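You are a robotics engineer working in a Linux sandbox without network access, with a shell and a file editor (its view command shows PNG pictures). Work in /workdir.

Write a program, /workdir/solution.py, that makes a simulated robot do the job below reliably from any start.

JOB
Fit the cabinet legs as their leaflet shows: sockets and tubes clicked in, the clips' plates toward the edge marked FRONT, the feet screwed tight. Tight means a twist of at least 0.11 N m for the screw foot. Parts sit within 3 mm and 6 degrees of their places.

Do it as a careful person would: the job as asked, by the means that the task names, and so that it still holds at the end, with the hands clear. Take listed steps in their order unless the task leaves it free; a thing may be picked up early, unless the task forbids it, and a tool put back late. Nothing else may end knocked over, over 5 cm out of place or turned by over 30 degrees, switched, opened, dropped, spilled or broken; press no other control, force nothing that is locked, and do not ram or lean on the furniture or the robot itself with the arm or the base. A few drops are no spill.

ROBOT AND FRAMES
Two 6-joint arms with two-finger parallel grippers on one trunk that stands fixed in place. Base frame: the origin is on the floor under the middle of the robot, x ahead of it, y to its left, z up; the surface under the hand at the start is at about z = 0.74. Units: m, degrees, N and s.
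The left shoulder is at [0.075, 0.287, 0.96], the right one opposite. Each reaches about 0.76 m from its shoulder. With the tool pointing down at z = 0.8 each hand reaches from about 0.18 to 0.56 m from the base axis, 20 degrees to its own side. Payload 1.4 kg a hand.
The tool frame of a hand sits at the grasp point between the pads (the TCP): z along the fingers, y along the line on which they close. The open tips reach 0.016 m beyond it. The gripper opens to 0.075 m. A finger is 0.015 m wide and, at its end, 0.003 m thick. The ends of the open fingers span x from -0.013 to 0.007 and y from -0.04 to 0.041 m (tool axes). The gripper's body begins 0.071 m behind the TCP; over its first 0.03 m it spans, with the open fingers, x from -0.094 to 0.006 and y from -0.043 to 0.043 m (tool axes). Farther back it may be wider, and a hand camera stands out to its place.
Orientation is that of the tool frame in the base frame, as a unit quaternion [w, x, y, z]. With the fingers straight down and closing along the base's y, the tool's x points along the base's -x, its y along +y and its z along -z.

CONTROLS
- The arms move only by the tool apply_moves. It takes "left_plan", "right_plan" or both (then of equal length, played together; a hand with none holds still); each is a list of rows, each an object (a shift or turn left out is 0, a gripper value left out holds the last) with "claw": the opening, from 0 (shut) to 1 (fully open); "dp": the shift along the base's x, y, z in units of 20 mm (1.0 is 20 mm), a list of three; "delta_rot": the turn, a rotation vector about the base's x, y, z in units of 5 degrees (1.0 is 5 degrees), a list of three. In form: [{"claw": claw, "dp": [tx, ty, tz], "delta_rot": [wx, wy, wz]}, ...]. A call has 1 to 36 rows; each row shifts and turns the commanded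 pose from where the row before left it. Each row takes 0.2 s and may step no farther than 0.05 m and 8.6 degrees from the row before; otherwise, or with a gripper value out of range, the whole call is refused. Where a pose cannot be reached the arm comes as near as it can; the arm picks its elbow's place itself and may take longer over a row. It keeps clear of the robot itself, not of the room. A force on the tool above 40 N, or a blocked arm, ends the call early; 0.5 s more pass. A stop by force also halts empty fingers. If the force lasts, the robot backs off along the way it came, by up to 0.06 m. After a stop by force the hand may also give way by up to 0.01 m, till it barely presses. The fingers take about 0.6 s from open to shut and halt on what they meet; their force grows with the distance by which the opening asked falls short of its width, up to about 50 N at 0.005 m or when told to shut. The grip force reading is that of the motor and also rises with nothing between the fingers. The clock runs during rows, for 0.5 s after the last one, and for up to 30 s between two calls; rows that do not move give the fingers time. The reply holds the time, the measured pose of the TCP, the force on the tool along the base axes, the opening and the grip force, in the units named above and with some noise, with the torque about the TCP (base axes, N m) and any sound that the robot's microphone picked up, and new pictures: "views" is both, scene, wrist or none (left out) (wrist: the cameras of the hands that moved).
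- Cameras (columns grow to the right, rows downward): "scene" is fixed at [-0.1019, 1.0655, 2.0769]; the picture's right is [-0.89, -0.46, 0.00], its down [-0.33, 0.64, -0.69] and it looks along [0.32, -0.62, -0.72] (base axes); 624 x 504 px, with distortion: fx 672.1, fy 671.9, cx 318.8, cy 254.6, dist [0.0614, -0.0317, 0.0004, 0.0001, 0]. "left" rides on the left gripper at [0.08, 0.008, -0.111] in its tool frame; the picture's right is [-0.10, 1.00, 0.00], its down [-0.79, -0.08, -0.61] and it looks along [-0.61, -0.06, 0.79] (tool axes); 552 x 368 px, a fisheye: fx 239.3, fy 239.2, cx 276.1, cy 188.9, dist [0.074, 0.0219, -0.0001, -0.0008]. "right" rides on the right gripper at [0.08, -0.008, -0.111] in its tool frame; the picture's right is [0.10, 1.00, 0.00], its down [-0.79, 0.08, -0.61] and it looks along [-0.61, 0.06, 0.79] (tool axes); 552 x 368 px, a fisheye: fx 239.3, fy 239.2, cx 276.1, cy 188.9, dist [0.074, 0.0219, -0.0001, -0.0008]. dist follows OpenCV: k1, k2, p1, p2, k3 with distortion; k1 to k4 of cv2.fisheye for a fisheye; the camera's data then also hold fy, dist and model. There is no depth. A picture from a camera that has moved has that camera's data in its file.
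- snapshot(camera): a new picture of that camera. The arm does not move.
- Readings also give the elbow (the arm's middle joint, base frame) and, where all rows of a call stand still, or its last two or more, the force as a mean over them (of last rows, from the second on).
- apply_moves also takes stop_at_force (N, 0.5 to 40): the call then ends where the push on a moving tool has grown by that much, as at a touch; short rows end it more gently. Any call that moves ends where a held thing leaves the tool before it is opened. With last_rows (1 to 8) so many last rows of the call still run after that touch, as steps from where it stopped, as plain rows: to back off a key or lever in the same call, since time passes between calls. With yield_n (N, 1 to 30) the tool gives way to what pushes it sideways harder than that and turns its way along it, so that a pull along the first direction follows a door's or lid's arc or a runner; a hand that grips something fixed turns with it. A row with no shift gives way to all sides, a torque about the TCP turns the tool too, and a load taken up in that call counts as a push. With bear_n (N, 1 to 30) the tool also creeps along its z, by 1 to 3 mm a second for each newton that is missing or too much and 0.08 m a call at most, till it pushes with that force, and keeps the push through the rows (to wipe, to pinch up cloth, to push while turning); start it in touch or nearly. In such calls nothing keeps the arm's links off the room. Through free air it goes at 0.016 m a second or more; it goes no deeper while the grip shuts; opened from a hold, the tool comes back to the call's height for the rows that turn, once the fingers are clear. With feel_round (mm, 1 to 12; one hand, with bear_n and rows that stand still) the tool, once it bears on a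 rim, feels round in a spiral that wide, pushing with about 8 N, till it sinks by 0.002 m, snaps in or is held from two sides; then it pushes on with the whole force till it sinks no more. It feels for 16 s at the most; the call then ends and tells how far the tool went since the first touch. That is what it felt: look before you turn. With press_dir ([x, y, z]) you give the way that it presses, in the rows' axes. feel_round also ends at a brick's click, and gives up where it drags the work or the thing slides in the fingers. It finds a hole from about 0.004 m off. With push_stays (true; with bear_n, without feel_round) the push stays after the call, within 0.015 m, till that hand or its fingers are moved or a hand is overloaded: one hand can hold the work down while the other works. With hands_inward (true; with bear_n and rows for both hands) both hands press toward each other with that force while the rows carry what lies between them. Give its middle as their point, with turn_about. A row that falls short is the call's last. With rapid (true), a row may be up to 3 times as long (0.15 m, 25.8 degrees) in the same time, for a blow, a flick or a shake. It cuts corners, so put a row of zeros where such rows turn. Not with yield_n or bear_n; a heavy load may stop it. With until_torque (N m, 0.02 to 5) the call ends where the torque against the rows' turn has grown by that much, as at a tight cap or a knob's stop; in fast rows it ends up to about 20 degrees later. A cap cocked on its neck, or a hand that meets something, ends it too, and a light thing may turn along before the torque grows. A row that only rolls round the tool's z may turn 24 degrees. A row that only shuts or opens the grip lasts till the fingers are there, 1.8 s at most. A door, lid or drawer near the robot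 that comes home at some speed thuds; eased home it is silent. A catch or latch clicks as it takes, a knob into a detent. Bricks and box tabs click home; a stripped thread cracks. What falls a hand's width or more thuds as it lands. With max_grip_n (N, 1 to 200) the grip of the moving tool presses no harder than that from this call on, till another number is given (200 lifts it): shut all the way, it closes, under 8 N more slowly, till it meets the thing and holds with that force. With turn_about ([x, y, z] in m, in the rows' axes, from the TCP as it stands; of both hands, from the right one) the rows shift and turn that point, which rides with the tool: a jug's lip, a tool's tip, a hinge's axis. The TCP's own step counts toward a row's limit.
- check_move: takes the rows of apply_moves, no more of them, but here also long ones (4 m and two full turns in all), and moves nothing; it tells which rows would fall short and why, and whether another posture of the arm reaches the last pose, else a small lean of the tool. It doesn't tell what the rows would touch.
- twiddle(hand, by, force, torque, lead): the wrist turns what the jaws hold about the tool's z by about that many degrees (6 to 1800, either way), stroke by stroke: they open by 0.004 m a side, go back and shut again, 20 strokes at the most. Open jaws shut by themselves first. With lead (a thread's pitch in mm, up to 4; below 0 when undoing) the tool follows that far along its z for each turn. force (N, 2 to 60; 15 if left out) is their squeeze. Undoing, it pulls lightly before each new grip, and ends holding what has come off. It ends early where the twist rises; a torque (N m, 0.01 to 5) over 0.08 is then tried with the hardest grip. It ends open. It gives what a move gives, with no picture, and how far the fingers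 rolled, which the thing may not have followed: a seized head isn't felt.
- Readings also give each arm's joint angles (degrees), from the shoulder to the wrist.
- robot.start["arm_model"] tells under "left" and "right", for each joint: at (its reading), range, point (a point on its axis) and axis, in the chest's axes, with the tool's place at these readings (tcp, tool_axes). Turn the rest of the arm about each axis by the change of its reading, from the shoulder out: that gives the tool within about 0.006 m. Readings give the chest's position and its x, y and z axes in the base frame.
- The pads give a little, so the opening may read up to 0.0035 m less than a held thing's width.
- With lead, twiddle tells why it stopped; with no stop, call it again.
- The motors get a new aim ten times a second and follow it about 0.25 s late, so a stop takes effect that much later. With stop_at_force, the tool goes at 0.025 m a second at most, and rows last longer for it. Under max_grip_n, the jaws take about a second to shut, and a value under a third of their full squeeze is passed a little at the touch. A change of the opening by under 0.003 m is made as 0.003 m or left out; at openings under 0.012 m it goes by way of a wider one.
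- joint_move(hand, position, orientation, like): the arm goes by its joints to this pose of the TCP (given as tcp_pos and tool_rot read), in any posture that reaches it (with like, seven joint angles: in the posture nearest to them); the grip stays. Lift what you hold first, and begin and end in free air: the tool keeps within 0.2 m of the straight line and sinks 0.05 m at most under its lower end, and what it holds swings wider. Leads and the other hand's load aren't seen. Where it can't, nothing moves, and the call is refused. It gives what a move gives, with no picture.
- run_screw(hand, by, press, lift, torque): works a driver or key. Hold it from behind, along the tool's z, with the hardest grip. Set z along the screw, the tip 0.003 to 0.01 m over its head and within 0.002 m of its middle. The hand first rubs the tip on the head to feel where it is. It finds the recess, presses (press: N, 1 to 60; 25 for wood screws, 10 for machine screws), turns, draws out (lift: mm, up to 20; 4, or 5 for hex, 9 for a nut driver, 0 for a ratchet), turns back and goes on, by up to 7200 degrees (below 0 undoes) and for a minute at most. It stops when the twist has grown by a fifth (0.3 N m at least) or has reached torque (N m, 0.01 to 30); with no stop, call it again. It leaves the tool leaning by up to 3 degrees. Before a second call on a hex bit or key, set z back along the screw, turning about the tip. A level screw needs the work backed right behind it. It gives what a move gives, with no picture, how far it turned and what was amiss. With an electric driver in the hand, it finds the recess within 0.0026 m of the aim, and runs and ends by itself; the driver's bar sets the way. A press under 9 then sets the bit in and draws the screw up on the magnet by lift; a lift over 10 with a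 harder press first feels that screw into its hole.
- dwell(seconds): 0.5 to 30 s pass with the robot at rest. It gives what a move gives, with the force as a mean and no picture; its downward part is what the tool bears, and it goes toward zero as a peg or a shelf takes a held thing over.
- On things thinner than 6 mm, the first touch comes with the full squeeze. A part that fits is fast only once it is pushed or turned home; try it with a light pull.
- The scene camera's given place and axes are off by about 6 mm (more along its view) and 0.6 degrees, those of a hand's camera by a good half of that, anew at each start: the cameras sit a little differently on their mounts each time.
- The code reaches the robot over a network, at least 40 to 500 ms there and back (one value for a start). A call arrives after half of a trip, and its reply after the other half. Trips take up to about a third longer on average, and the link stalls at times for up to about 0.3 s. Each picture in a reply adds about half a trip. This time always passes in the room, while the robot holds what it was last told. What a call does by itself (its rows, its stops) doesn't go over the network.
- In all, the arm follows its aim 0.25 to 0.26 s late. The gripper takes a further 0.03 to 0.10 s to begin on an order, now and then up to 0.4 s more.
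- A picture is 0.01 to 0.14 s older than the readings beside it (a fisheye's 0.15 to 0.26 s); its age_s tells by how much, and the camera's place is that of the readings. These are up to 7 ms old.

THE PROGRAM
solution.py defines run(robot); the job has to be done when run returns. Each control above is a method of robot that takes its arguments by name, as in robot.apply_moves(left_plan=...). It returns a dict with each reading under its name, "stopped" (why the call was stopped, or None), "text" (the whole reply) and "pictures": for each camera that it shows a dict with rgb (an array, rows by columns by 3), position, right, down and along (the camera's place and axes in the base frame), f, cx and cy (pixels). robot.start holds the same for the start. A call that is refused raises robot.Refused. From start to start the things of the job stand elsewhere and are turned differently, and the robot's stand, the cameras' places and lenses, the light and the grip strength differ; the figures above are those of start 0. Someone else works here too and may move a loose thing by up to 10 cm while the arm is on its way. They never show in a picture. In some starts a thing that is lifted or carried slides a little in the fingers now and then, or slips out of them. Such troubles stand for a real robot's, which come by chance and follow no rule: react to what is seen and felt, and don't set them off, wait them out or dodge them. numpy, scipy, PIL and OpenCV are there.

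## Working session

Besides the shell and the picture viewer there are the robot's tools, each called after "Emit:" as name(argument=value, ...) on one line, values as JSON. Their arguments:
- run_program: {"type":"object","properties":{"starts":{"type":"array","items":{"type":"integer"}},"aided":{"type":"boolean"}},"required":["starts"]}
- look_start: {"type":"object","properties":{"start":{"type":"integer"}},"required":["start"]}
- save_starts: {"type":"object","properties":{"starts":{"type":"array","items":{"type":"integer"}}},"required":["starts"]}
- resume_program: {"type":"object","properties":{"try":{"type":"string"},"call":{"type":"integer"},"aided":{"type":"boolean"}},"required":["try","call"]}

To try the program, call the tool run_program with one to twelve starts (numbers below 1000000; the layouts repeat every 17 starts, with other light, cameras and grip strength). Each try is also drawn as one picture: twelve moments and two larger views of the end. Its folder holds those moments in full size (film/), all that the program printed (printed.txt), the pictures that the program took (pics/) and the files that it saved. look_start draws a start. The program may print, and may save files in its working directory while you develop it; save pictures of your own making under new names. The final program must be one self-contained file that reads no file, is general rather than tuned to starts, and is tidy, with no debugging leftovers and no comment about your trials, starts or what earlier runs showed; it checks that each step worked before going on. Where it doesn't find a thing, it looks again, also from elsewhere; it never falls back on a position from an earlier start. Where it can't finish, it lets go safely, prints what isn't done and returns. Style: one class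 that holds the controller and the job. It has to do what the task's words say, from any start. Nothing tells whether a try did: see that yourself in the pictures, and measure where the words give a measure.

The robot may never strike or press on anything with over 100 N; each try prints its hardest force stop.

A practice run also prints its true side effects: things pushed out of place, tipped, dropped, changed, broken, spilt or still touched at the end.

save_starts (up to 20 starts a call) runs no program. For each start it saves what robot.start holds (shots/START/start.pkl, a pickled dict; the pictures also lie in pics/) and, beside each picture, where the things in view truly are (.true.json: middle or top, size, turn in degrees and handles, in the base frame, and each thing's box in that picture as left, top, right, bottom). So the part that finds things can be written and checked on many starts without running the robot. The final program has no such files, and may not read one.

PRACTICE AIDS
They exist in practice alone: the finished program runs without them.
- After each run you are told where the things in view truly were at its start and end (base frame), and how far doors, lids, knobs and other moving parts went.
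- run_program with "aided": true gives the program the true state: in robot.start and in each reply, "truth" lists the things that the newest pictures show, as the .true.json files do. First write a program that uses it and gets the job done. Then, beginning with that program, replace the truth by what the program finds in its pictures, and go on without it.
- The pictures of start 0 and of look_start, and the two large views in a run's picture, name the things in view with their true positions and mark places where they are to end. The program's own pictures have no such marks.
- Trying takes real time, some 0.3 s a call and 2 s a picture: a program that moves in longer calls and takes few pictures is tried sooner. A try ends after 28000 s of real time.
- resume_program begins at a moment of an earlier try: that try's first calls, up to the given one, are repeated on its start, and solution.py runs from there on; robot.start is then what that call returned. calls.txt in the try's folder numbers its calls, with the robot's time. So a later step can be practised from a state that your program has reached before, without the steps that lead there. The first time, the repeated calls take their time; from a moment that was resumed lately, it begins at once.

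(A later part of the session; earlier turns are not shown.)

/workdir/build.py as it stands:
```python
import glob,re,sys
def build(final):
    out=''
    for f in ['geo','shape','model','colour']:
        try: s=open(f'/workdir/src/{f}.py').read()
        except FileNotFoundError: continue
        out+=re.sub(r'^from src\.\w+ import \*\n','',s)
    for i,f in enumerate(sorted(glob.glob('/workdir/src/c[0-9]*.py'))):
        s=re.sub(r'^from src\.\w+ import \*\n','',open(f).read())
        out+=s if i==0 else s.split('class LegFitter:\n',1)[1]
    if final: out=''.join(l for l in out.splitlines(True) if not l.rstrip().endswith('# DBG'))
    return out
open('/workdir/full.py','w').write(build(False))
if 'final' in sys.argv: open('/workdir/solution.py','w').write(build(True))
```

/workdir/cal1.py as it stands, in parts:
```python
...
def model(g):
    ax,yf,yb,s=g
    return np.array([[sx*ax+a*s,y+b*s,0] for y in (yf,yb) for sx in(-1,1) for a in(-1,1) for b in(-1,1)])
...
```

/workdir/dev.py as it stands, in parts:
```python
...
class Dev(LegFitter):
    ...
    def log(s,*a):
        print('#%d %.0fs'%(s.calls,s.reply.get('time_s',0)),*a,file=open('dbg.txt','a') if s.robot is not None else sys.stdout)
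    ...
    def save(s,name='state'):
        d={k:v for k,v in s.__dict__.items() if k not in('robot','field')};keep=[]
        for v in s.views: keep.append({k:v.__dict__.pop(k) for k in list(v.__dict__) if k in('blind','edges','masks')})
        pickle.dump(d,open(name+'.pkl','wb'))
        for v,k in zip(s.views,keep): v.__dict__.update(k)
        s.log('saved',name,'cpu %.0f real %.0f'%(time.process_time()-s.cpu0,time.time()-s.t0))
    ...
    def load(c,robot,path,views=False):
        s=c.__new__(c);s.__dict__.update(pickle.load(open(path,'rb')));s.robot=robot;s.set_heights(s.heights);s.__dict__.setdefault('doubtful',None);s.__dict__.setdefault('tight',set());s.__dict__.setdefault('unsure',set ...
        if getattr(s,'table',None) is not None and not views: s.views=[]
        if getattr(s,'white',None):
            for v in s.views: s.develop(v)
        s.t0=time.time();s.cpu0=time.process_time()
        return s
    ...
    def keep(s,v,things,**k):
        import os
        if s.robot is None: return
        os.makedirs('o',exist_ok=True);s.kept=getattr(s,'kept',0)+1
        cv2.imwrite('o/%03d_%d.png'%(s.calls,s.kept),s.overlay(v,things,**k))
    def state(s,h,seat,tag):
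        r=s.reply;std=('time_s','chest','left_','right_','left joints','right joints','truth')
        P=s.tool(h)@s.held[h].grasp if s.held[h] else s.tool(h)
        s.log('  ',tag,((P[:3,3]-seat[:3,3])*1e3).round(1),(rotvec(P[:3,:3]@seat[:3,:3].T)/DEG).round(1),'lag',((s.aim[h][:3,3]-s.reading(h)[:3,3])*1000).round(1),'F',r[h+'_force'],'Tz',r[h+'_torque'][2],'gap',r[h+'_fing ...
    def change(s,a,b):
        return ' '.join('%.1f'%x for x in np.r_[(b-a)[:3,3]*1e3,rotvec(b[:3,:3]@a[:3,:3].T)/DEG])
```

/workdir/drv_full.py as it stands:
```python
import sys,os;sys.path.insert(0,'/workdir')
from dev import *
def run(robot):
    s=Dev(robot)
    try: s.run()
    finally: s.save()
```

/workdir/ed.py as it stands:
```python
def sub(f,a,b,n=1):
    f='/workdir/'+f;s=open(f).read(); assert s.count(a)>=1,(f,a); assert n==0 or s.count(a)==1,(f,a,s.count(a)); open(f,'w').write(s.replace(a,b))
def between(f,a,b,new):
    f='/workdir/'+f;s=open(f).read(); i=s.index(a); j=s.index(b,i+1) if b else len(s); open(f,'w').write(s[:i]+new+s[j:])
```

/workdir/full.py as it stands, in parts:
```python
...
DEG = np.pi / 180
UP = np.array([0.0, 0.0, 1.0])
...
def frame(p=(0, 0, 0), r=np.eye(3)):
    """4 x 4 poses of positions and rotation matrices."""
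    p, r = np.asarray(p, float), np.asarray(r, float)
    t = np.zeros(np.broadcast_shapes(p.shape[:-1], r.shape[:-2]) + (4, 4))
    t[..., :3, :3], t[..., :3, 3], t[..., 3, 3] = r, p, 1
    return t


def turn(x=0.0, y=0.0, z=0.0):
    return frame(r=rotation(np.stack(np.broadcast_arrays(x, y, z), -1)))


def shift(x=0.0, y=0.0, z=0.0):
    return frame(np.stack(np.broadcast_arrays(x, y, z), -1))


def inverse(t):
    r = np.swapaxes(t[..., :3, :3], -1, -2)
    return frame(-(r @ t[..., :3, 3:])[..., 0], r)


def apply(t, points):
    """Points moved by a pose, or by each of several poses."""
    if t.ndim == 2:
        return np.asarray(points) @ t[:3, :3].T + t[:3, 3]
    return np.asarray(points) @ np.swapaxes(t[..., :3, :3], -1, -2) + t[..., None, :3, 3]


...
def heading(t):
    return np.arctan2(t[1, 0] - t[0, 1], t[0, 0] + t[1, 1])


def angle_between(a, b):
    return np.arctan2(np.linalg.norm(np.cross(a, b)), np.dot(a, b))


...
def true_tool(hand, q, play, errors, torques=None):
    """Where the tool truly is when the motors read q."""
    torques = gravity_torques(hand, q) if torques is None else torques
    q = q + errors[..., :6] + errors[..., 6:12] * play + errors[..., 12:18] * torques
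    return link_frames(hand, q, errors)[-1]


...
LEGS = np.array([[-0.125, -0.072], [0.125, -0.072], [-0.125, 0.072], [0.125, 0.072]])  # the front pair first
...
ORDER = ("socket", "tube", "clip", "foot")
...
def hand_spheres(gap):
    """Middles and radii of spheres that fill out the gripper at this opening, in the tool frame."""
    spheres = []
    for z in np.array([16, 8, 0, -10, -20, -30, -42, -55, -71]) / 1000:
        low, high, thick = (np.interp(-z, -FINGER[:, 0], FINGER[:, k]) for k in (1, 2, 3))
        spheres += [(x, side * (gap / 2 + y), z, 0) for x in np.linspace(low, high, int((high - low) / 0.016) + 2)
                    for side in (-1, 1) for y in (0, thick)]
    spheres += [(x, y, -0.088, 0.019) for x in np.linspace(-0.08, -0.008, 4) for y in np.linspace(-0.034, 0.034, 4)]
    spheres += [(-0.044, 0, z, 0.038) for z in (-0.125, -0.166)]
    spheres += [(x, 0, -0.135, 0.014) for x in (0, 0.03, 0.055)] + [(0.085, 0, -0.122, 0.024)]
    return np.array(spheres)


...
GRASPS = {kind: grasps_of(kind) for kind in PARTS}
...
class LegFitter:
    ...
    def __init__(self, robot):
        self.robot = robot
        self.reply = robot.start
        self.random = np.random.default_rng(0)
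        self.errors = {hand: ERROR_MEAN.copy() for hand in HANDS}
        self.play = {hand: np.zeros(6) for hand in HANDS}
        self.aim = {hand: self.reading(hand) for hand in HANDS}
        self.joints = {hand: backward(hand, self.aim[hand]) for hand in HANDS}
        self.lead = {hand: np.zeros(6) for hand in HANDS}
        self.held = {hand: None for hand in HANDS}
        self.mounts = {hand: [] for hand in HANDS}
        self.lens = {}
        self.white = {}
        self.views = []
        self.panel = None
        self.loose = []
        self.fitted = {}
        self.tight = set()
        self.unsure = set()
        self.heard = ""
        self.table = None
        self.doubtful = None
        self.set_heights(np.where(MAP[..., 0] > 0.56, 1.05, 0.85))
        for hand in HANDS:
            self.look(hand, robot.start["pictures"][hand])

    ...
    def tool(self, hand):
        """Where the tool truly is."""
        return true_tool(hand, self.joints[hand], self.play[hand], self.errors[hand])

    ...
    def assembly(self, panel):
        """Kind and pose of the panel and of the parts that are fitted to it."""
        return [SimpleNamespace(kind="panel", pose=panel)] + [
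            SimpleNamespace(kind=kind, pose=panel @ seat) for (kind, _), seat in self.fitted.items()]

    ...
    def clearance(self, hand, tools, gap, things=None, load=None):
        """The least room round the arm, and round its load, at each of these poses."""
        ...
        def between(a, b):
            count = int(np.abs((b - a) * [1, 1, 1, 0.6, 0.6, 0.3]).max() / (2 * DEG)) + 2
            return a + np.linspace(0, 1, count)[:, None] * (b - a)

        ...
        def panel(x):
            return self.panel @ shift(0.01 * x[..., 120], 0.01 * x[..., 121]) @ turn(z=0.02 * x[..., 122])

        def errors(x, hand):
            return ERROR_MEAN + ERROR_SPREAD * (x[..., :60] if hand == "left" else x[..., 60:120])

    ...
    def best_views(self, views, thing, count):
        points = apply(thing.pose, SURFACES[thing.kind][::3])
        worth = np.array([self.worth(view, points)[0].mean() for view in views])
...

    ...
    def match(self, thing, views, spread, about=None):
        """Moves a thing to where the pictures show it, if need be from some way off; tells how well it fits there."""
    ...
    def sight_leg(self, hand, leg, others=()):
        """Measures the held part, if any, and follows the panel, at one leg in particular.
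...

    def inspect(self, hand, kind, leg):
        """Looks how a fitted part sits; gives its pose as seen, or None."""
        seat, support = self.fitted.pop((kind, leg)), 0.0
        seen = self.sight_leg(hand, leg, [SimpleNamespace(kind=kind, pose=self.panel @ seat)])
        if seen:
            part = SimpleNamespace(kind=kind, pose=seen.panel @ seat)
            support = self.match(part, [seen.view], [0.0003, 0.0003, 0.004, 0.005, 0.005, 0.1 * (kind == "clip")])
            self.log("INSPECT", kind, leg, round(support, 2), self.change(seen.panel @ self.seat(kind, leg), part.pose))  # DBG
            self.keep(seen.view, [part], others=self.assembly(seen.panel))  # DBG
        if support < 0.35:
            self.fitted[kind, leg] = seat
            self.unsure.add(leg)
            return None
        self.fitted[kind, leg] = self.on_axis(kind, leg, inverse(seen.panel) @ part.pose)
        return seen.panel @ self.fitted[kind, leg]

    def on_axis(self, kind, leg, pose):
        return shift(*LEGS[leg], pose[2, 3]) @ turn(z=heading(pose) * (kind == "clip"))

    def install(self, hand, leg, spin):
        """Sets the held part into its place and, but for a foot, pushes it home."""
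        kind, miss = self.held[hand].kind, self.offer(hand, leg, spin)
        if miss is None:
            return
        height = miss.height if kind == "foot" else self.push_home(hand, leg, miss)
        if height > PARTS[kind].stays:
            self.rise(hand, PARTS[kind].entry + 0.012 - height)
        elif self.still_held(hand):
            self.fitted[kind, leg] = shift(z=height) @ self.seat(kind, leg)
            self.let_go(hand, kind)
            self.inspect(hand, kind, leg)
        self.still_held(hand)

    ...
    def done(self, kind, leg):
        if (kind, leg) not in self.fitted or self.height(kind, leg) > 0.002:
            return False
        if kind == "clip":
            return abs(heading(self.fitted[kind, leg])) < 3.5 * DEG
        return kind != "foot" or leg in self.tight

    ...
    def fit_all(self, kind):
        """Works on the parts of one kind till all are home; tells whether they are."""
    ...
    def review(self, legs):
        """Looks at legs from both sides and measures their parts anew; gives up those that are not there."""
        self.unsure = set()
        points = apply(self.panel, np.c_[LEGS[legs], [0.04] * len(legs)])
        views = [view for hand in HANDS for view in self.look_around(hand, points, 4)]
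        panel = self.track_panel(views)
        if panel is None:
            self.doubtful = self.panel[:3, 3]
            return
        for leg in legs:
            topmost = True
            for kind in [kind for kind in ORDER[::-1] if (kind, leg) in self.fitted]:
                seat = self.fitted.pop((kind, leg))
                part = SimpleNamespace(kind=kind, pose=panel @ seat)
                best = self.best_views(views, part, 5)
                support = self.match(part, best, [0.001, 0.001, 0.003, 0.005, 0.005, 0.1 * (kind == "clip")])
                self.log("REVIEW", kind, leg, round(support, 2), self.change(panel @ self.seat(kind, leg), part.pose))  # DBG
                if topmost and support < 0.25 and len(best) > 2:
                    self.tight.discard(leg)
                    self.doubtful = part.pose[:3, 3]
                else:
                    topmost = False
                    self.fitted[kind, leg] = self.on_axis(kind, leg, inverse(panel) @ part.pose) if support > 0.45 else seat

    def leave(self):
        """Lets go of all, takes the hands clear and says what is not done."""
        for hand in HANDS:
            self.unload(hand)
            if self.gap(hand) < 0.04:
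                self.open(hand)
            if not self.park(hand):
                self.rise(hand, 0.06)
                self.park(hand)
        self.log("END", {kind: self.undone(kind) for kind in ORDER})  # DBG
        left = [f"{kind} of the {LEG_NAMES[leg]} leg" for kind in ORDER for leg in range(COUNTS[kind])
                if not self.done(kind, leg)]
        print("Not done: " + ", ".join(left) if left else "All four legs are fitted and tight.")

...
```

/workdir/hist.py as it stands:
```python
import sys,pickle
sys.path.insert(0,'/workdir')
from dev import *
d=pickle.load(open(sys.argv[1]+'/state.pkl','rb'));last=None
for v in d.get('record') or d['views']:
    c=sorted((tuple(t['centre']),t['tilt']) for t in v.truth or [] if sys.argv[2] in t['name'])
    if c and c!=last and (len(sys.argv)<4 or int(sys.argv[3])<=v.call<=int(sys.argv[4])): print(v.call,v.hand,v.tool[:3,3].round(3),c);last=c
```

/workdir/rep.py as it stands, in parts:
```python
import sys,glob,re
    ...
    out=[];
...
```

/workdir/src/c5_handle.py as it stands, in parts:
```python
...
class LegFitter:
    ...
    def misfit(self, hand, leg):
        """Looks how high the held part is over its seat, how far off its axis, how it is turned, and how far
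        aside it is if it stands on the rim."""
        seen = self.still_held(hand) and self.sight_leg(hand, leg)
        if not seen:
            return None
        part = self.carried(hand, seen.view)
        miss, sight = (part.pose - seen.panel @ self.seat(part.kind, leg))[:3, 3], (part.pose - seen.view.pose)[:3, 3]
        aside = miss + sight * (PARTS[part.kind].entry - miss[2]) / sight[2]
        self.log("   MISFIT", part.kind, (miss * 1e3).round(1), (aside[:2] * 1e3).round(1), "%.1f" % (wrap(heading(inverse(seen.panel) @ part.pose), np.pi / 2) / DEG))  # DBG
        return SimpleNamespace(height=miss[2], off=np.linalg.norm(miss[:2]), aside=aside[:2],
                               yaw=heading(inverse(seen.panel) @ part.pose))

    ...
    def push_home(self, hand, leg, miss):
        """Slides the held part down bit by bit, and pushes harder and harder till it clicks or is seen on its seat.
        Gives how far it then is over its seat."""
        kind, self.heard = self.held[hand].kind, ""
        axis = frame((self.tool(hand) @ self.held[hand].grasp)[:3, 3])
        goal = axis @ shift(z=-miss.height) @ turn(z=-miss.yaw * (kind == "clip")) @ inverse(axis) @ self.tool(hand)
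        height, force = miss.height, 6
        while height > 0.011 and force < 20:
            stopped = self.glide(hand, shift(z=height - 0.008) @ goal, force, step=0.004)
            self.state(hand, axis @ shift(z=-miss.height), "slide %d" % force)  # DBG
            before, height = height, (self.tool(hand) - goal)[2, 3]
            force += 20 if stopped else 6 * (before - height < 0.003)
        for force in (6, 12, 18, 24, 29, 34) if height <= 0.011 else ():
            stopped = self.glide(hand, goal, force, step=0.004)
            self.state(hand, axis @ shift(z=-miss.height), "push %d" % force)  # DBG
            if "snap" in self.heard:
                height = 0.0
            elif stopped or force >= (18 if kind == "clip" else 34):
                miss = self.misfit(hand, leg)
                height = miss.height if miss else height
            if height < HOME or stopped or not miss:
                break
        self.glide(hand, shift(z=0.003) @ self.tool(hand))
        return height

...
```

Emit:
resume_program(try="028_start59", call=526, aided=true)

```text
start 59: the program ran to its end; ended at 1466 s after 172 calls; force stops 0; side effects: none; picture: runs/031_start59/film.png
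truly, at the start (base frame, m): cabinet floor panel middle [0.364, -0.15, 0.749], turned -90.0 degrees; plinth clip middle [0.231, 0.191, 0.751], turned -26.0 degrees; plinth clip middle [0.219, 0.082, 0.751], turned 86.0 degrees; leg socket middle [0.59, 0.181, 0.759], turned -108.0 degrees; leg tube middle [0.4, 0.059, 0.782], turned -54.0 degrees; screw foot middle [0.474, -0.52, 0.759], turned -97.0 degrees; leg socket middle [0.611, -0.453, 0.759], turned 121.0 degrees; leg tube middle [0.407, 0.13, 0.782], turned -82.0 degrees; screw foot middle [0.206, -0.53, 0.759], turned 26.0 degrees; leg socket middle [0.477, 0.112, 0.759], turned -70.0 degrees; leg tube middle [0.29, 0.058, 0.782], turned -84.0 degrees; screw foot middle [0.202, -0.245, 0.759], turned 19.0 degrees; leg socket middle [0.532, -0.36, 0.759], turned -86.0 degrees; leg tube middle [0.31, 0.165, 0.782], turned -65.0 degrees; screw foot middle [0.288, -0.558, 0.759], turned 59.0 degrees; green lever breaker middle [0.325, -0.64, 0.778], turned -93.0 degrees
truly, at the end (base frame, m): cabinet floor panel middle [0.363, -0.149, 0.749], turned -90.0 degrees; plinth clip middle [0.284, -0.024, 0.798], turned -88.0 degrees; plinth clip middle [0.284, -0.274, 0.797], turned -90.0 degrees; leg socket middle [0.436, -0.024, 0.767], turned -90.0 degrees; leg tube middle [0.435, -0.274, 0.805], turned -72.0 degrees; screw foot middle [0.474, -0.52, 0.759], turned -97.0 degrees; leg socket middle [0.292, -0.024, 0.767], turned -90.0 degrees; leg tube middle [0.291, -0.024, 0.805], turned 156.0 degrees; screw foot middle [0.206, -0.53, 0.759], turned 26.0 degrees; leg socket middle [0.291, -0.274, 0.767], turned 90.0 degrees; leg tube middle [0.436, -0.024, 0.805], turned -41.0 degrees; screw foot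 middle [0.202, -0.245, 0.759], turned 19.0 degrees; leg socket middle [0.435, -0.274, 0.767], turned 0.0 degrees; leg tube middle [0.291, -0.274, 0.805], turned -67.0 degrees; screw foot middle [0.288, -0.558, 0.759], turned 59.0 degrees; thick pine block middle [0.345, -0.43, 0.753], turned -90.0 degrees
Not done: foot of the first front leg, foot of the second front leg, foot of the first back leg, foot of the second back leg
```

```bash
cd /workdir && python3 rep.py 031 && grep -v "panel 0\|load 0" runs/031_start59/dbg.txt | cut -c1-190 | head -70; python3 hist.py runs/031_start59 clip 526 2000 | cut -c1-160 | head -20
```

```text
031_start59 
  clip1NONE(NUDGE#526)(search#545) 1l-10(PICK FAILED#550)(search#564) 1l-10(PICK FAILED#570)(search#585) 1l-10(PICK FAILED#590)(search#604) 1r-20 1r10.(SECOND LOOK#647)(PANEL UNSEEN#648)(search#668) 1r10..
  #698 1466s END {'socket': [], 'tube': [], 'clip': [], 'foot': [2, 3, 0, 1]}
  #698 1466s saved state cpu 50 real 395
#526 1060s plan clip 1 None
#526 1060s NUDGE clip [0.1925 0.0019 0.7396] ('left', array([ 0.1991, -0.0272,  0.7623]), array([0.2223, 0.0596, 0.7623]))
#530 1086s lowered [-0.2  1.   0.3]
#545 1131s search 0.17 6 {'socket': 0, 'tube': 0, 'foot': 0, 'clip': 0, 'block': 0}
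#545 1131s plan clip 1 left 3.0 -10
#548 1143s pick left clip [0.1998 0.0775 0.7397] 0.41 1.4 -0.2 0.2 0.1 -0.0 0.5
#550 1147s lowered [-4.3 -1.   6.7]
#550 1147s PICK FAILED left [198.   75.2 767.6] lag [ 3.2  0.  -8.4] F [-2.2, 5.1, 20.1] T [-2.03, -1.56, 0.36] gap 0.0597 0.0 []
#564 1180s search 0.17 6 {'socket': 0, 'tube': 0, 'foot': 0, 'clip': 0, 'block': 0}
#564 1180s plan clip 1 left 3.7 -10
#567 1192s pick left clip [0.1991 0.0769 0.7405] 0.42 0.3 -0.5 0.0 -0.1 0.1 -0.1
#570 1197s lowered [-1.2 -0.3  5. ]
#570 1197s PICK FAILED left [200.3  75.2 766.7] lag [ 0.3 -0.6 -6.3] F [-0.6, 4.6, 14.8] T [-1.39, -0.99, 0.36] gap 0.0597 0.0 []
#585 1239s search 0.17 6 {'socket': 0, 'tube': 0, 'foot': 0, 'clip': 0, 'block': 0}
#585 1239s plan clip 1 left 3.2 -10
#588 1250s pick left clip [0.1994 0.0772 0.7397] 0.4 1.1 -0.5 -0.2 -0.0 0.0 -0.2
#590 1253s lowered [-3.1 -0.8  5.5]
#590 1253s PICK FAILED left [198.8  75.1 766.3] lag [ 1.9 -0.2 -7.1] F [-2.9, 6.4, 17.9] T [-1.89, -1.37, 0.46] gap 0.0597 0.0 []
#604 1284s search 0.17 6 {'socket': 0, 'tube': 0, 'foot': 0, 'clip': 0, 'block': 0}
#604 1284s plan clip 1 right 4.4 -20
#608 1303s pick right clip [0.1985 0.0752 0.7407] 0.6 -0.2 -2.3 0.2 -0.0 -0.0 -0.6
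#610 1307s lowered [0.9 0.3 0.8]
#617 1321s    put [ 0.2 -0.1 -0.6] [ 0.1 -0.4  0.3] lag [ 1.   1.  -2.3] F [-3.6, -1.7, 4.8] Tz -0.04 gap 0.041 
#619 1324s plan clip 1 right 0.0 10
#622 1333s pick right clip [ 0.3201 -0.127   0.758 ] 0.87 0.0 1.1 0.0 -0.0 -0.0 -0.3
#624 1337s lowered [-0.  -0.2 -0.3]
#634 1354s    start [-0.  -0.2 63.5] [-0.  -0.   0.3] lag [-1.2 -1.9  0.2] F [0.3, 0.5, 0.1] Tz -0.04 gap 0.0395 
#635 1356s    offered [-2.4  0.1 57.4] [-0.1  0.3  0.2] lag [ 3. -1. -6.] F [0.3, -2.4, 24.3] Tz 0.02 gap 0.0399 
#636 1356s    MISFIT clip [-0.3 -0.7 59.3] [-1.4 -0.5] 0.0
#644 1368s    start [ 1.9  0.4 63.5] [-0.1 -0.2  0.1] lag [1.2 0.5 0.1] F [-1.8, -0.8, -0.2] Tz 0.04 gap 0.0399 
#645 1370s    offered [ 3.2  0.4 54.9] [-0.  -0.7 -0. ] lag [-1.4  2.2 -3.5] F [0.2, -0.8, 11.9] Tz 0.03 gap 0.0399 
#647 1372s SECOND LOOK
#648 1372s PANEL UNSEEN
#654 1383s    put [-0.5  0.1  0.3] [-0.1  0.1  0. ] lag [ 1.1  0.6 -3.6] F [-6.0, -4.2, 6.0] Tz 0.04 gap 0.0399 
#668 1414s search 0.17 6 {'socket': 0, 'tube': 0, 'foot': 0, 'clip': 0, 'block': 0}
#668 1414s plan clip 1 right 0.0 10
#671 1423s pick right clip [ 0.4472 -0.1449  0.7582] 0.69 -0.4 1.7 -0.2 0.0 0.1 0.1
#673 1426s lowered [-0.5 -0.6 -0.8]
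#682 1441s    start [ 0.3  0.2 64. ] [ 0.2 -0.1 -0.2] lag [ 0.7 -1.1 -1.3] F [0.7, -0.6, 1.4] Tz 0.04 gap 0.0407 
#683 1443s    offered [-0.6  0.7 53.6] [-0.1 -0.1  0.1] lag [ 1.6 -2.6 -2.1] F [0.9, -1.0, 8.2] Tz -0.03 gap 0.0407 
#684 1443s    MISFIT clip [-0.2  0.1 53.8] [-6.  -0.4] -0.1
#685 1445s    slide 6 [-0.1  0.4 44.5] [  0.1  -0.3 -91.5] lag [-2.9 -1.1 -2.8] F [0.6, -1.1, 9.4] Tz -0.03 gap 0.0407 
#686 1447s    slide 6 [-0.2  0.6 35.1] [ -0.   -0.4 -91.5] lag [-3.2  0.3 -2.7] F [0.5, 0.3, 9.7] Tz -0.03 gap 0.0407 
#687 1449s    slide 6 [-0.2  0.  25.8] [ -0.3  -0.3 -91.3] lag [-3.4  1.4 -2.7] F [0.6, 0.3, 10.6] Tz -0.08 gap 0.0407 
#688 1450s    slide 6 [ 0.2  0.3 16.1] [ -0.1  -0.3 -91.7] lag [-3.8  1.1 -2.1] F [-3.4, -0.5, 7.2] Tz 0.01 gap 0.0407 
#689 1452s    slide 6 [ 0.  -0.5  7.2] [ -0.1  -0.4 -91.7] lag [-3.7  1.6 -2.8] F [0.2, 1.1, 10.5] Tz -0.03 gap 0.0407 
#690 1454s    push 6 [ 0.1 -0.7 -0.9] [ -0.1  -0.4 -91.7] lag [-3.8  1.8 -2.7] F [0.4, 0.4, 11.2] Tz -0.04 gap 0.0407 
#691 1455s    push 12 [-0.5 -0.2 -1. ] [  0.1  -0.3 -91.6] lag [-8.   2.  -2.6] F [4.4, 1.2, 7.4] Tz -0.03 gap 0.0407 
#692 1456s    push 18 [-1.2  0.2 -1.6] [ -0.   -0.1 -91.7] lag [-12.    2.   -5.1] F [0.1, -1.2, 22.6] Tz 0.05 gap 0.0407 
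#693 1456s    MISFIT clip [-0.6 -0.1 -1. ] [-52.7  -3.9] 0.1
#697 1462s INSPECT clip 1 0.63 0.1 0.0 -0.6 0.0 0.1 0.1
#698 1466s END {'socket': [], 'tube': [], 'clip': [], 'foot': [2, 3, 0, 1]}
#698 1466s saved state cpu 50 real 395
535 left [ 0.27  -0.049  0.879] [((0.199, 0.078, 0.751), 0), ((0.284, -0.024, 0.797), 0)]
554 left [0.261 0.123 0.867] [((0.199, 0.078, 0.751), 0), ((0.284, -0.024, 0.798), 5)]
574 left [0.304 0.122 0.87 ] [((0.199, 0.078, 0.751), 0), ((0.284, -0.025, 0.798), 5)]
585 left [0.232 0.177 0.892] [((0.284, -0.025, 0.798), 5)]
588 left [0.201 0.077 0.795] [((0.199, 0.078, 0.751), 0), ((0.284, -0.025, 0.798), 5)]
594 left [0.28  0.105 0.862] [((0.199, 0.078, 0.751), 0), ((0.284, -0.025, 0.798), 6)]
613 right [0.205 0.075 0.795] [((0.2, 0.078, 0.785), 0), ((0.284, -0.025, 0.798), 6)]
615 right [ 0.322 -0.13   0.8  ] [((0.284, -0.025, 0.798), 6), ((0.325, -0.125, 0.79), 1)]
622 right [ 0.32  -0.129  0.815] [((0.284, -0.025, 0.798), 6), ((0.326, -0.125, 0.769), 0)]
627 right [ 0.324 -0.126  0.814] [((0.284, -0.025, 0.798), 6), ((0.329, -0.124, 0.804), 0)]
629 right [ 0.288 -0.278  0.884] [((0.284, -0.025, 0.798), 6), ((0.285, -0.272, 0.874), 1)]
636 right [ 0.285 -0.28   0.866] [((0.284, -0.275, 0.858), 1), ((0.284, -0.025, 0.798), 6)]
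646 right [ 0.291 -0.28   0.863] [((0.284, -0.025, 0.798), 6), ((0.288, -0.275, 0.857), 11)]
651 right [ 0.447 -0.144  0.799] [((0.284, -0.025, 0.798), 6), ((0.44, -0.134, 0.792), 12)]
658 right [ 0.384 -0.104  0.873] [((0.284, -0.025, 0.798), 6), ((0.441, -0.133, 0.769), 0)]
676 right [ 0.447 -0.145  0.812] [((0.284, -0.025, 0.798), 6), ((0.439, -0.134, 0.802), 0)]
678 right [ 0.287 -0.281  0.883] [((0.284, -0.275, 0.874), 1), ((0.284, -0.025, 0.798), 6)]
684 right [ 0.287 -0.279  0.86 ] [((0.284, -0.274, 0.852), 0), ((0.284, -0.025, 0.798), 6)]
693 right [ 0.286 -0.279  0.805] [((0.284, -0.274, 0.797), 1), ((0.284, -0.025, 0.798), 6)]
697 right [ 0.286 -0.278  0.877] [((0.284, -0.274, 0.797), 0), ((0.284, -0.024, 0.798), 6)]
```

```bash
cd /workdir && python3 hist.py runs/031_start59 tube 526 2000 | cut -c1-260 | head; cat > t1.py <<'EOF'
from dev import *
s=Dev.load(None,'runs/031_start59/state.pkl');s.log=lambda *a:None
for m in s.moves:
    if m[0] in(549,569,589):
        h=m[1];T=true_tool(h,m[6],0,s.errors[h]);L=s.panel@shift(*LEGS[0])
        print(m[0],h,T[:3,3],'x',T[:3,0],'z',T[:3,2])
        print('  tube top in tool',apply(inverse(T),apply(L,[0,0,.0893]))*1e3,'clip plate top',apply(inverse(T),apply(L,[[-.02,-.034,.05],[.02,-.034,.05]])).ravel()*1e3, 'clear',s.clearance(h,T[None],.06,s.assembly(s.panel))*1e3)
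EOF
python3 t1.py; ls runs/031_start59/film
```

```text
535 left [ 0.27  -0.049  0.879] [((0.292, -0.274, 0.805), 0), ((0.292, -0.024, 0.805), 0), ((0.436, -0.274, 0.805), 0), ((0.436, -0.024, 0.805), 0)]
627 right [ 0.324 -0.126  0.814] [((0.291, -0.024, 0.805), 0), ((0.292, -0.274, 0.805), 0), ((0.436, -0.274, 0.805), 0), ((0.436, -0.024, 0.805), 0)]
646 right [ 0.291 -0.28   0.863] [((0.292, -0.274, 0.805), 0), ((0.292, -0.024, 0.805), 0), ((0.436, -0.274, 0.805), 0), ((0.436, -0.024, 0.805), 0)]
697 right [ 0.286 -0.278  0.877] [((0.291, -0.274, 0.805), 0), ((0.291, -0.024, 0.805), 0), ((0.435, -0.274, 0.805), 0), ((0.436, -0.024, 0.805), 0)]
549 left [0.1977 0.0751 0.7674] x [-0.8521  0.487   0.1918] z [-0.1765  0.0777 -0.9812]
  tube top in tool [-118.0096  -43.9713 -103.6472] clip plate top [ -86.8725  -41.2419  -57.5656 -105.211   -76.6744  -60.4362] clear [6.6318]
569 left [0.2003 0.0753 0.7665] x [-0.847   0.5016  0.1762] z [-0.1605  0.0748 -0.9842]
  tube top in tool [-118.1069  -43.0911 -102.529 ] clip plate top [ -86.2199  -41.1029  -56.9246 -105.1477  -76.2316  -59.7008] clear [6.2103]
589 left [0.1987 0.0752 0.7661] x [-0.8473  0.4997  0.1801] z [-0.1644  0.0756 -0.9835]
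  tube top in tool [-118.7772  -42.5274 -103.527 ] clip plate top [ -87.0738  -40.4242  -57.7999 -105.9281  -75.5902  -60.6056] clear [6.9379]
00_1027s.png
01_1083s.png
02_1083s.png
03_1143s.png
04_1203s.png
05_1203s.png
06_1270s.png
07_1270s.png
08_1338s.png
09_1410s.png
10_1410s.png
11_1466s.png
```

```bash
cd /workdir && python3 - <<'EOF'
from ed import *
P='src/c4_plan.py';H='src/c5_handle.py';M='src/model.py'
between(M,'        spheres += [(x, side * (gap / 2 + y), z, 0) for x in np.linspace','    spheres += [(x, y, -0.088','''        section = [(x, y, 0) for x in (low, high) for y in (0, thick)]
        section += [(x, thick / 2, thick / 2) for x in np.linspace(
            low + thick / 2, high - thick / 2, int((high - low) / max(thick, 0.008)) + 1)]
        spheres += [(x, side * (gap / 2 + y), z, radius) for x, y, radius in section for side in (-1, 1)]
''')
sub(M,'[16, 8, 0, -10, -20, -30, -42, -55, -71]','[16, 8, 0, -10, -20, -30, -40, -47, -55, -71]')
between(H,'    def on_axis(','    def install(','''    def measure_fitted(self, kind, leg, seat, panel, views):
        """Records how a part sits that should be at this seat; tells how well the pictures show it."""
        part, loose = SimpleNamespace(kind=kind, pose=panel @ seat), float(kind == "clip")
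        support = self.match(part, views, [0.0005, 0.0005, 0.004] + [0.005 + 0.03 * loose] * 2 + [0.1 * loose])
        self.log("INSPECT" if len(views) == 1 else "REVIEW", kind, leg, round(support, 2), self.change(panel @ self.seat(kind, leg), part.pose))  # DBG
        self.keep(views[0], [part], others=self.assembly(panel)) if views else None  # DBG
        pose = inverse(panel) @ part.pose if support > 0.35 else seat
        self.fitted[kind, leg] = shift(*LEGS[leg], pose[2, 3]) @ turn(z=heading(pose) * loose)
        self.leaning[kind, leg] = angle_between(pose[:3, 2], UP)
        return support

''')
between(H,'    def inspect(','    def measure_fitted(','''    def inspect(self, hand, kind, leg):
        """Looks how a fitted part sits; gives its pose as seen, or None."""
        seat = self.fitted.pop((kind, leg))
        seen = self.sight_leg(hand, leg, [SimpleNamespace(kind=kind, pose=self.panel @ seat)])
        if seen and self.measure_fitted(kind, leg, seat, seen.panel, [seen.view]) > 0.35:
            return seen.panel @ self.fitted[kind, leg]
        self.fitted[kind, leg] = seat
        self.unsure.add(leg)
        return None

''')
between(H,'            topmost = True','    def leave(','''            topmost = True
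            for kind in [kind for kind in ORDER[::-1] if (kind, leg) in self.fitted]:
                seat = self.fitted.pop((kind, leg))
                best = self.best_views(views, SimpleNamespace(kind=kind, pose=panel @ seat), 5)
                topmost &= self.measure_fitted(kind, leg, seat, panel, best) < 0.25 and len(best) > 2
                if topmost:
                    del self.fitted[kind, leg]
                    self.tight.discard(leg)
                    self.doubtful = apply(panel, seat[:3, 3])

''')
sub(H,'''            return abs(heading(self.fitted[kind, leg])) < 3.5 * DEG
''','''            return np.hypot(heading(self.fitted[kind, leg]), self.leaning.get((kind, leg), 0.0)) < 3.5 * DEG
''')
sub('src/c1_motion.py','        self.tight = set()\n','        self.leaning = {}\n        self.tight = set()\n')
sub('dev.py',"s.__dict__.setdefault('tight',set());","s.__dict__.setdefault('tight',set());s.__dict__.setdefault('leaning',{});")
EOF
python3 build.py; python3 t1.py | grep -o "clear.*"; python3 -c "
from full import *
print(len(hand_spheres(.05)),{k:len(v[0]) for k,v in GRASPS.items()})"; (cd src_028 && mkdir -p /tmp/o/src && cp *.py /tmp/o/src && cd /tmp/o && python3 -c "
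from src.model import *
print(len(hand_spheres(.05)),{k:len(v[0]) for k,v in GRASPS.items()})"); tail -1 runs/031_start59/calls.txt
cat > solution.py <<'EOF'
import sys,os;sys.path.insert(0,'/workdir')
from dev import *
def run(robot):
    s=Dev.load(robot,'/workdir/runs/031_start59/state.pkl')
    try:
        s.review([0,1]);s.fit_all('clip');s.review([0,1]);s.leave()
    finally: s.save()
EOF
```

```text
clear [0.2656]
clear [-0.4586]
clear [0.6033]
172 {'socket': 456, 'tube': 744, 'clip': 244, 'foot': 744}
182 {'socket': 456, 'tube': 744, 'clip': 246, 'foot': 744}
698 1466.0 s apply_moves
```

Emit:
resume_program(try="031_start59", call=698, aided=true)

```text
start 59: the program ran to its end; ended at 1606 s after 53 calls; force stops 0; side effects: none; picture: runs/032_start59/film.png
truly, at the start (base frame, m): cabinet floor panel middle [0.364, -0.15, 0.749], turned -90.0 degrees; plinth clip middle [0.231, 0.191, 0.751], turned -26.0 degrees; plinth clip middle [0.219, 0.082, 0.751], turned 86.0 degrees; leg socket middle [0.59, 0.181, 0.759], turned -108.0 degrees; leg tube middle [0.4, 0.059, 0.782], turned -54.0 degrees; screw foot middle [0.474, -0.52, 0.759], turned -97.0 degrees; leg socket middle [0.611, -0.453, 0.759], turned 121.0 degrees; leg tube middle [0.407, 0.13, 0.782], turned -82.0 degrees; screw foot middle [0.206, -0.53, 0.759], turned 26.0 degrees; leg socket middle [0.477, 0.112, 0.759], turned -70.0 degrees; leg tube middle [0.29, 0.058, 0.782], turned -84.0 degrees; screw foot middle [0.202, -0.245, 0.759], turned 19.0 degrees; leg socket middle [0.532, -0.36, 0.759], turned -86.0 degrees; leg tube middle [0.31, 0.165, 0.782], turned -65.0 degrees; screw foot middle [0.288, -0.558, 0.759], turned 59.0 degrees; green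 lever breaker middle [0.325, -0.64, 0.778], turned -93.0 degrees
truly, at the end (base frame, m): cabinet floor panel middle [0.362, -0.149, 0.749], turned -90.0 degrees; plinth clip middle [0.284, -0.024, 0.798], turned -91.0 degrees; plinth clip middle [0.284, -0.274, 0.797], turned -90.0 degrees; leg socket middle [0.436, -0.024, 0.767], turned -90.0 degrees; leg tube middle [0.435, -0.274, 0.805], turned -72.0 degrees; screw foot middle [0.474, -0.52, 0.759], turned -97.0 degrees; leg socket middle [0.292, -0.024, 0.767], turned -90.0 degrees; leg tube middle [0.292, -0.024, 0.805], turned 156.0 degrees; screw foot middle [0.206, -0.53, 0.759], turned 26.0 degrees; leg socket middle [0.291, -0.274, 0.767], turned 90.0 degrees; leg tube middle [0.436, -0.024, 0.805], turned -41.0 degrees; screw foot middle [0.202, -0.245, 0.759], turned 19.0 degrees; leg socket middle [0.435, -0.274, 0.767], turned 0.0 degrees; leg tube middle [0.291, -0.274, 0.805], turned -67.0 degrees; screw foot middle [0.288, -0.558, 0.759], turned 59.0 degrees; thick pine block middle [0.345, -0.43, 0.753], turned -90.0 degrees
Not done: foot of the first front leg, foot of the second front leg, foot of the first back leg, foot of the second back leg
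```

```bash
cd /workdir && grep -v "panel 0" runs/032_start59/dbg.txt | cut -c1-170 | head -50; python3 hist.py runs/032_start59 clip 698 2000 | cut -c1-160 | head
```

```text
#715 1517s REVIEW clip 0 0.6 0.4 -0.2 1.1 -1.1 -4.3 1.9
#715 1517s REVIEW tube 0 0.78 -0.1 -0.0 -0.7 0.1 0.0 -0.0
#715 1517s REVIEW socket 0 0.86 0.0 -0.0 0.2 0.0 0.0 0.0
#715 1517s REVIEW clip 1 0.71 0.1 0.0 -0.9 -0.0 0.4 -0.3
#715 1517s REVIEW tube 1 0.77 0.0 -0.0 -1.1 0.0 0.0 0.0
#715 1517s REVIEW socket 1 0.9 0.0 -0.1 -0.3 0.1 0.0 -0.0
#718 1524s INSPECT clip 0 0.78 -0.1 -0.0 0.5 -0.1 -2.2 2.9
#721 1530s lowered [-0.9 -1.9 -0.8]
#721 1530s RESEAT clip 0 right True
#723 1532s load 0.59 0.2 0.0 0.5 -0.5 -0.9 0.0
#723 1532s    MISFIT clip [-0.1 -0.5  1.4] [ 46.3 -21.3] 3.2
#724 1533s    push 6 [-1.1 -0.5  0.2] [ -0.   -1.  -91.1] lag [-4.9 -1.6 -6.6] F [1.5, 1.0, 14.7] Tz 0.33 gap 0.041 
#725 1535s    push 12 [-1.2 -0.8 -0.9] [ -0.2  -1.  -91.4] lag [-6.9 -4.5 -8.7] F [-0.2, -1.6, 20.0] Tz 0.3 gap 0.0407 
#726 1536s    push 18 [-1.7 -1.6 -2.1] [ -0.2  -1.  -92.1] lag [-10.1  -6.3  -9.3] F [-0.1, -1.6, 20.3] Tz 0.2 gap 0.0407 
#727 1536s load 0.69 0.4 -0.1 0.2 -0.4 -0.7 0.0
#727 1536s    MISFIT clip [ 0.4 -0.8  0.9] [ 46.3 -24.1] 0.3
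#731 1542s INSPECT clip 0 0.78 -0.1 -0.3 0.3 0.0 -1.0 -0.1
#750 1600s REVIEW clip 0 0.69 0.2 -0.5 -0.5 -0.5 -2.9 -0.9
#750 1600s REVIEW tube 0 0.83 -0.0 -0.0 -1.8 0.1 0.0 -0.0
#750 1600s REVIEW socket 0 0.84 -0.0 0.0 -1.6 0.0 0.0 -0.0
#750 1600s REVIEW clip 1 0.73 -0.1 -0.6 -0.8 0.4 0.0 -0.4
#750 1600s REVIEW tube 1 0.81 -0.1 -0.5 -1.2 0.3 -0.1 -0.0
#750 1600s REVIEW socket 1 0.91 -0.1 -0.6 -0.3 0.0 0.0 -0.0
#751 1606s END {'socket': [], 'tube': [], 'clip': [], 'foot': [2, 3, 0, 1]}
#751 1606s saved state cpu 5 real 105
700 left [ 0.239 -0.182  0.911] [((0.284, -0.274, 0.797), 0), ((0.284, -0.024, 0.798), 6)]
727 right [ 0.294 -0.033  0.805] [((0.284, -0.274, 0.797), 0), ((0.284, -0.024, 0.798), 4)]
```

```bash
cd /workdir && python3 - <<'EOF'
from ed import *
H='src/c5_handle.py'
sub(H,'''                               yaw=heading(inverse(seen.panel) @ part.pose))''','''                               righting=seen.panel[:3, :3] @ part.pose[:3, :3].T)''')
sub(H,'''        goal = axis @ shift(z=-miss.height) @ turn(z=-miss.yaw * (kind == "clip")) @ inverse(axis) @ self.tool(hand)
''','''        righting = miss.righting if kind == "clip" else np.eye(3)
        goal = axis @ frame(-miss.height * UP, righting) @ inverse(axis) @ self.tool(hand)
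''')
EOF
python3 build.py; cp drv_full.py solution.py; (python3 st1.py 34 35 36 37 38 39 > a.txt 2>&1 &) ; python3 st1.py 40 41 43 44 45 49 > b.txt 2>&1; sleep 45; cat a.txt b.txt
```

```text
34 s: 0.4(0.3) 0.4(0.3) 0.6(0.3) 0.4(0.3) t: 0.3(0.3) 2.0(0.0) 0.0(0.0) 0.3(0.0) c: 0.0(0.0) 0.4(0.0) f: 2.6(0.5) 0.1(0.1) 1.7(0.1) 0.1(0.1) [29, 30, 19, 27] 61s
35 s: 0.4(0.3) 0.4(0.3) 0.4(0.3) 0.4(0.3) t: 1.2(0.0) 0.3(0.3) 2.7(0.0) 3.2(0.0) c: 0.3(0.0) 0.0(0.0) f: 0.1(0.1) 1.7(0.5) 0.1(0.1) 1.6(0.1) [30, 30, 18, 25] 58s
36 s: 0.4(0.3) 0.4(0.3) 0.4(0.3) 0.9(0.3) t: 0.0(0.0) 0.2(0.0) 0.0(0.0) 6.9(0.0) c: 0.1(0.0) 1.0(0.0) f: 0.1(0.1) 0.1(0.1) 0.1(0.1) 2.6(0.1) [30, 30, 25, 30] 61s
37 s: 0.4(0.3) 0.4(0.3) 0.4(0.3) 0.4(0.3) t: 2.3(0.3) 0.0(0.0) 1.4(0.0) 7.3(0.0) c: 2.6(0.3) 1.4(0.0) f: 0.6(0.5) 2.1(0.1) 0.3(0.1) 1.7(0.1) [19, 23, 30, 30] 56s
38 s: 0.4(0.3) 0.4(0.3) 0.4(0.3) 2.6(0.3) t: 0.4(0.3) 2.2(0.0) 0.0(0.0) 9.8(0.0) c: 2.7(0.3) 2.4(0.0) f: 0.6(0.6) 0.1(0.1) 0.1(0.1) 2.5(0.1) [28, 18, 30, 30] 49s
39 s: 0.4(0.3) 0.4(0.3) 0.4(0.3) 0.4(0.3) t: 2.0(0.0) 2.7(0.0) 2.7(0.0) 2.9(0.0) c: 0.3(0.0) 0.3(0.0) f: 0.1(0.1) 0.1(0.1) 0.1(0.1) 0.1(0.1) [30, 30, 19, 29] 58s
40 s: 0.4(0.3) 0.4(0.3) 0.4(0.3) 0.5(0.3) t: 1.2(0.0) 0.0(0.0) 1.7(0.0) 2.7(0.0) c: 2.2(0.0) 1.6(0.0) f: 0.1(0.1) 2.1(0.1) 0.3(0.1) 3.0(0.1) [30, 30, 28, 29] 56s
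41 s: 0.5(0.4) 0.4(0.3) 0.4(0.3) 2.4(0.3) t: 1.4(1.3) 1.2(0.0) 0.0(0.0) 2.7(0.0) c: 0.1(0.0) 1.1(0.0) f: 1.8(1.6) 0.1(0.1) 0.1(0.1) 2.4(0.1) [28, 30, 16, 22] 50s
43 s: 0.9(0.7) 2.7(0.3) 1.5(0.3) 3.0(0.3) t: 2.6(2.4) 2.6(0.3) 0.0(0.0) 2.2(0.0) c: 0.0(0.0) 0.2(0.0) f: 3.4(3.2) 0.6(0.6) 0.1(0.1) 0.1(0.1) [21, 29, 11, 15] 45s
44 s: 0.4(0.3) 0.4(0.3) 0.4(0.3) 0.4(0.3) t: 0.0(0.0) 0.0(0.0) 0.0(0.0) 2.3(0.0) c: 0.1(0.0) 3.0(0.0) f: 0.1(0.1) 0.1(0.1) 0.6(0.1) 1.6(0.1) [30, 30, 27, 29] 53s
45 s: 0.4(0.3) 0.4(0.3) 0.4(0.3) 3.1(0.3) t: 0.3(0.3) 2.0(0.0) 6.8(0.0) 6.8(0.0) c: 1.7(0.3) 2.2(0.0) f: 1.8(0.6) 0.1(0.1) 0.1(0.1) 0.2(0.1) [28, 18, 30, 29] 58s
49 s: 0.4(0.3) 0.4(0.3) 0.4(0.3) 0.4(0.3) t: 2.0(0.0) 0.0(0.0) 2.7(0.0) 6.9(0.0) c: 2.2(0.0) 0.3(0.0) f: 0.1(0.1) 0.6(0.1) 0.1(0.1) 2.4(0.1) [30, 30, 28, 29] 68s
```

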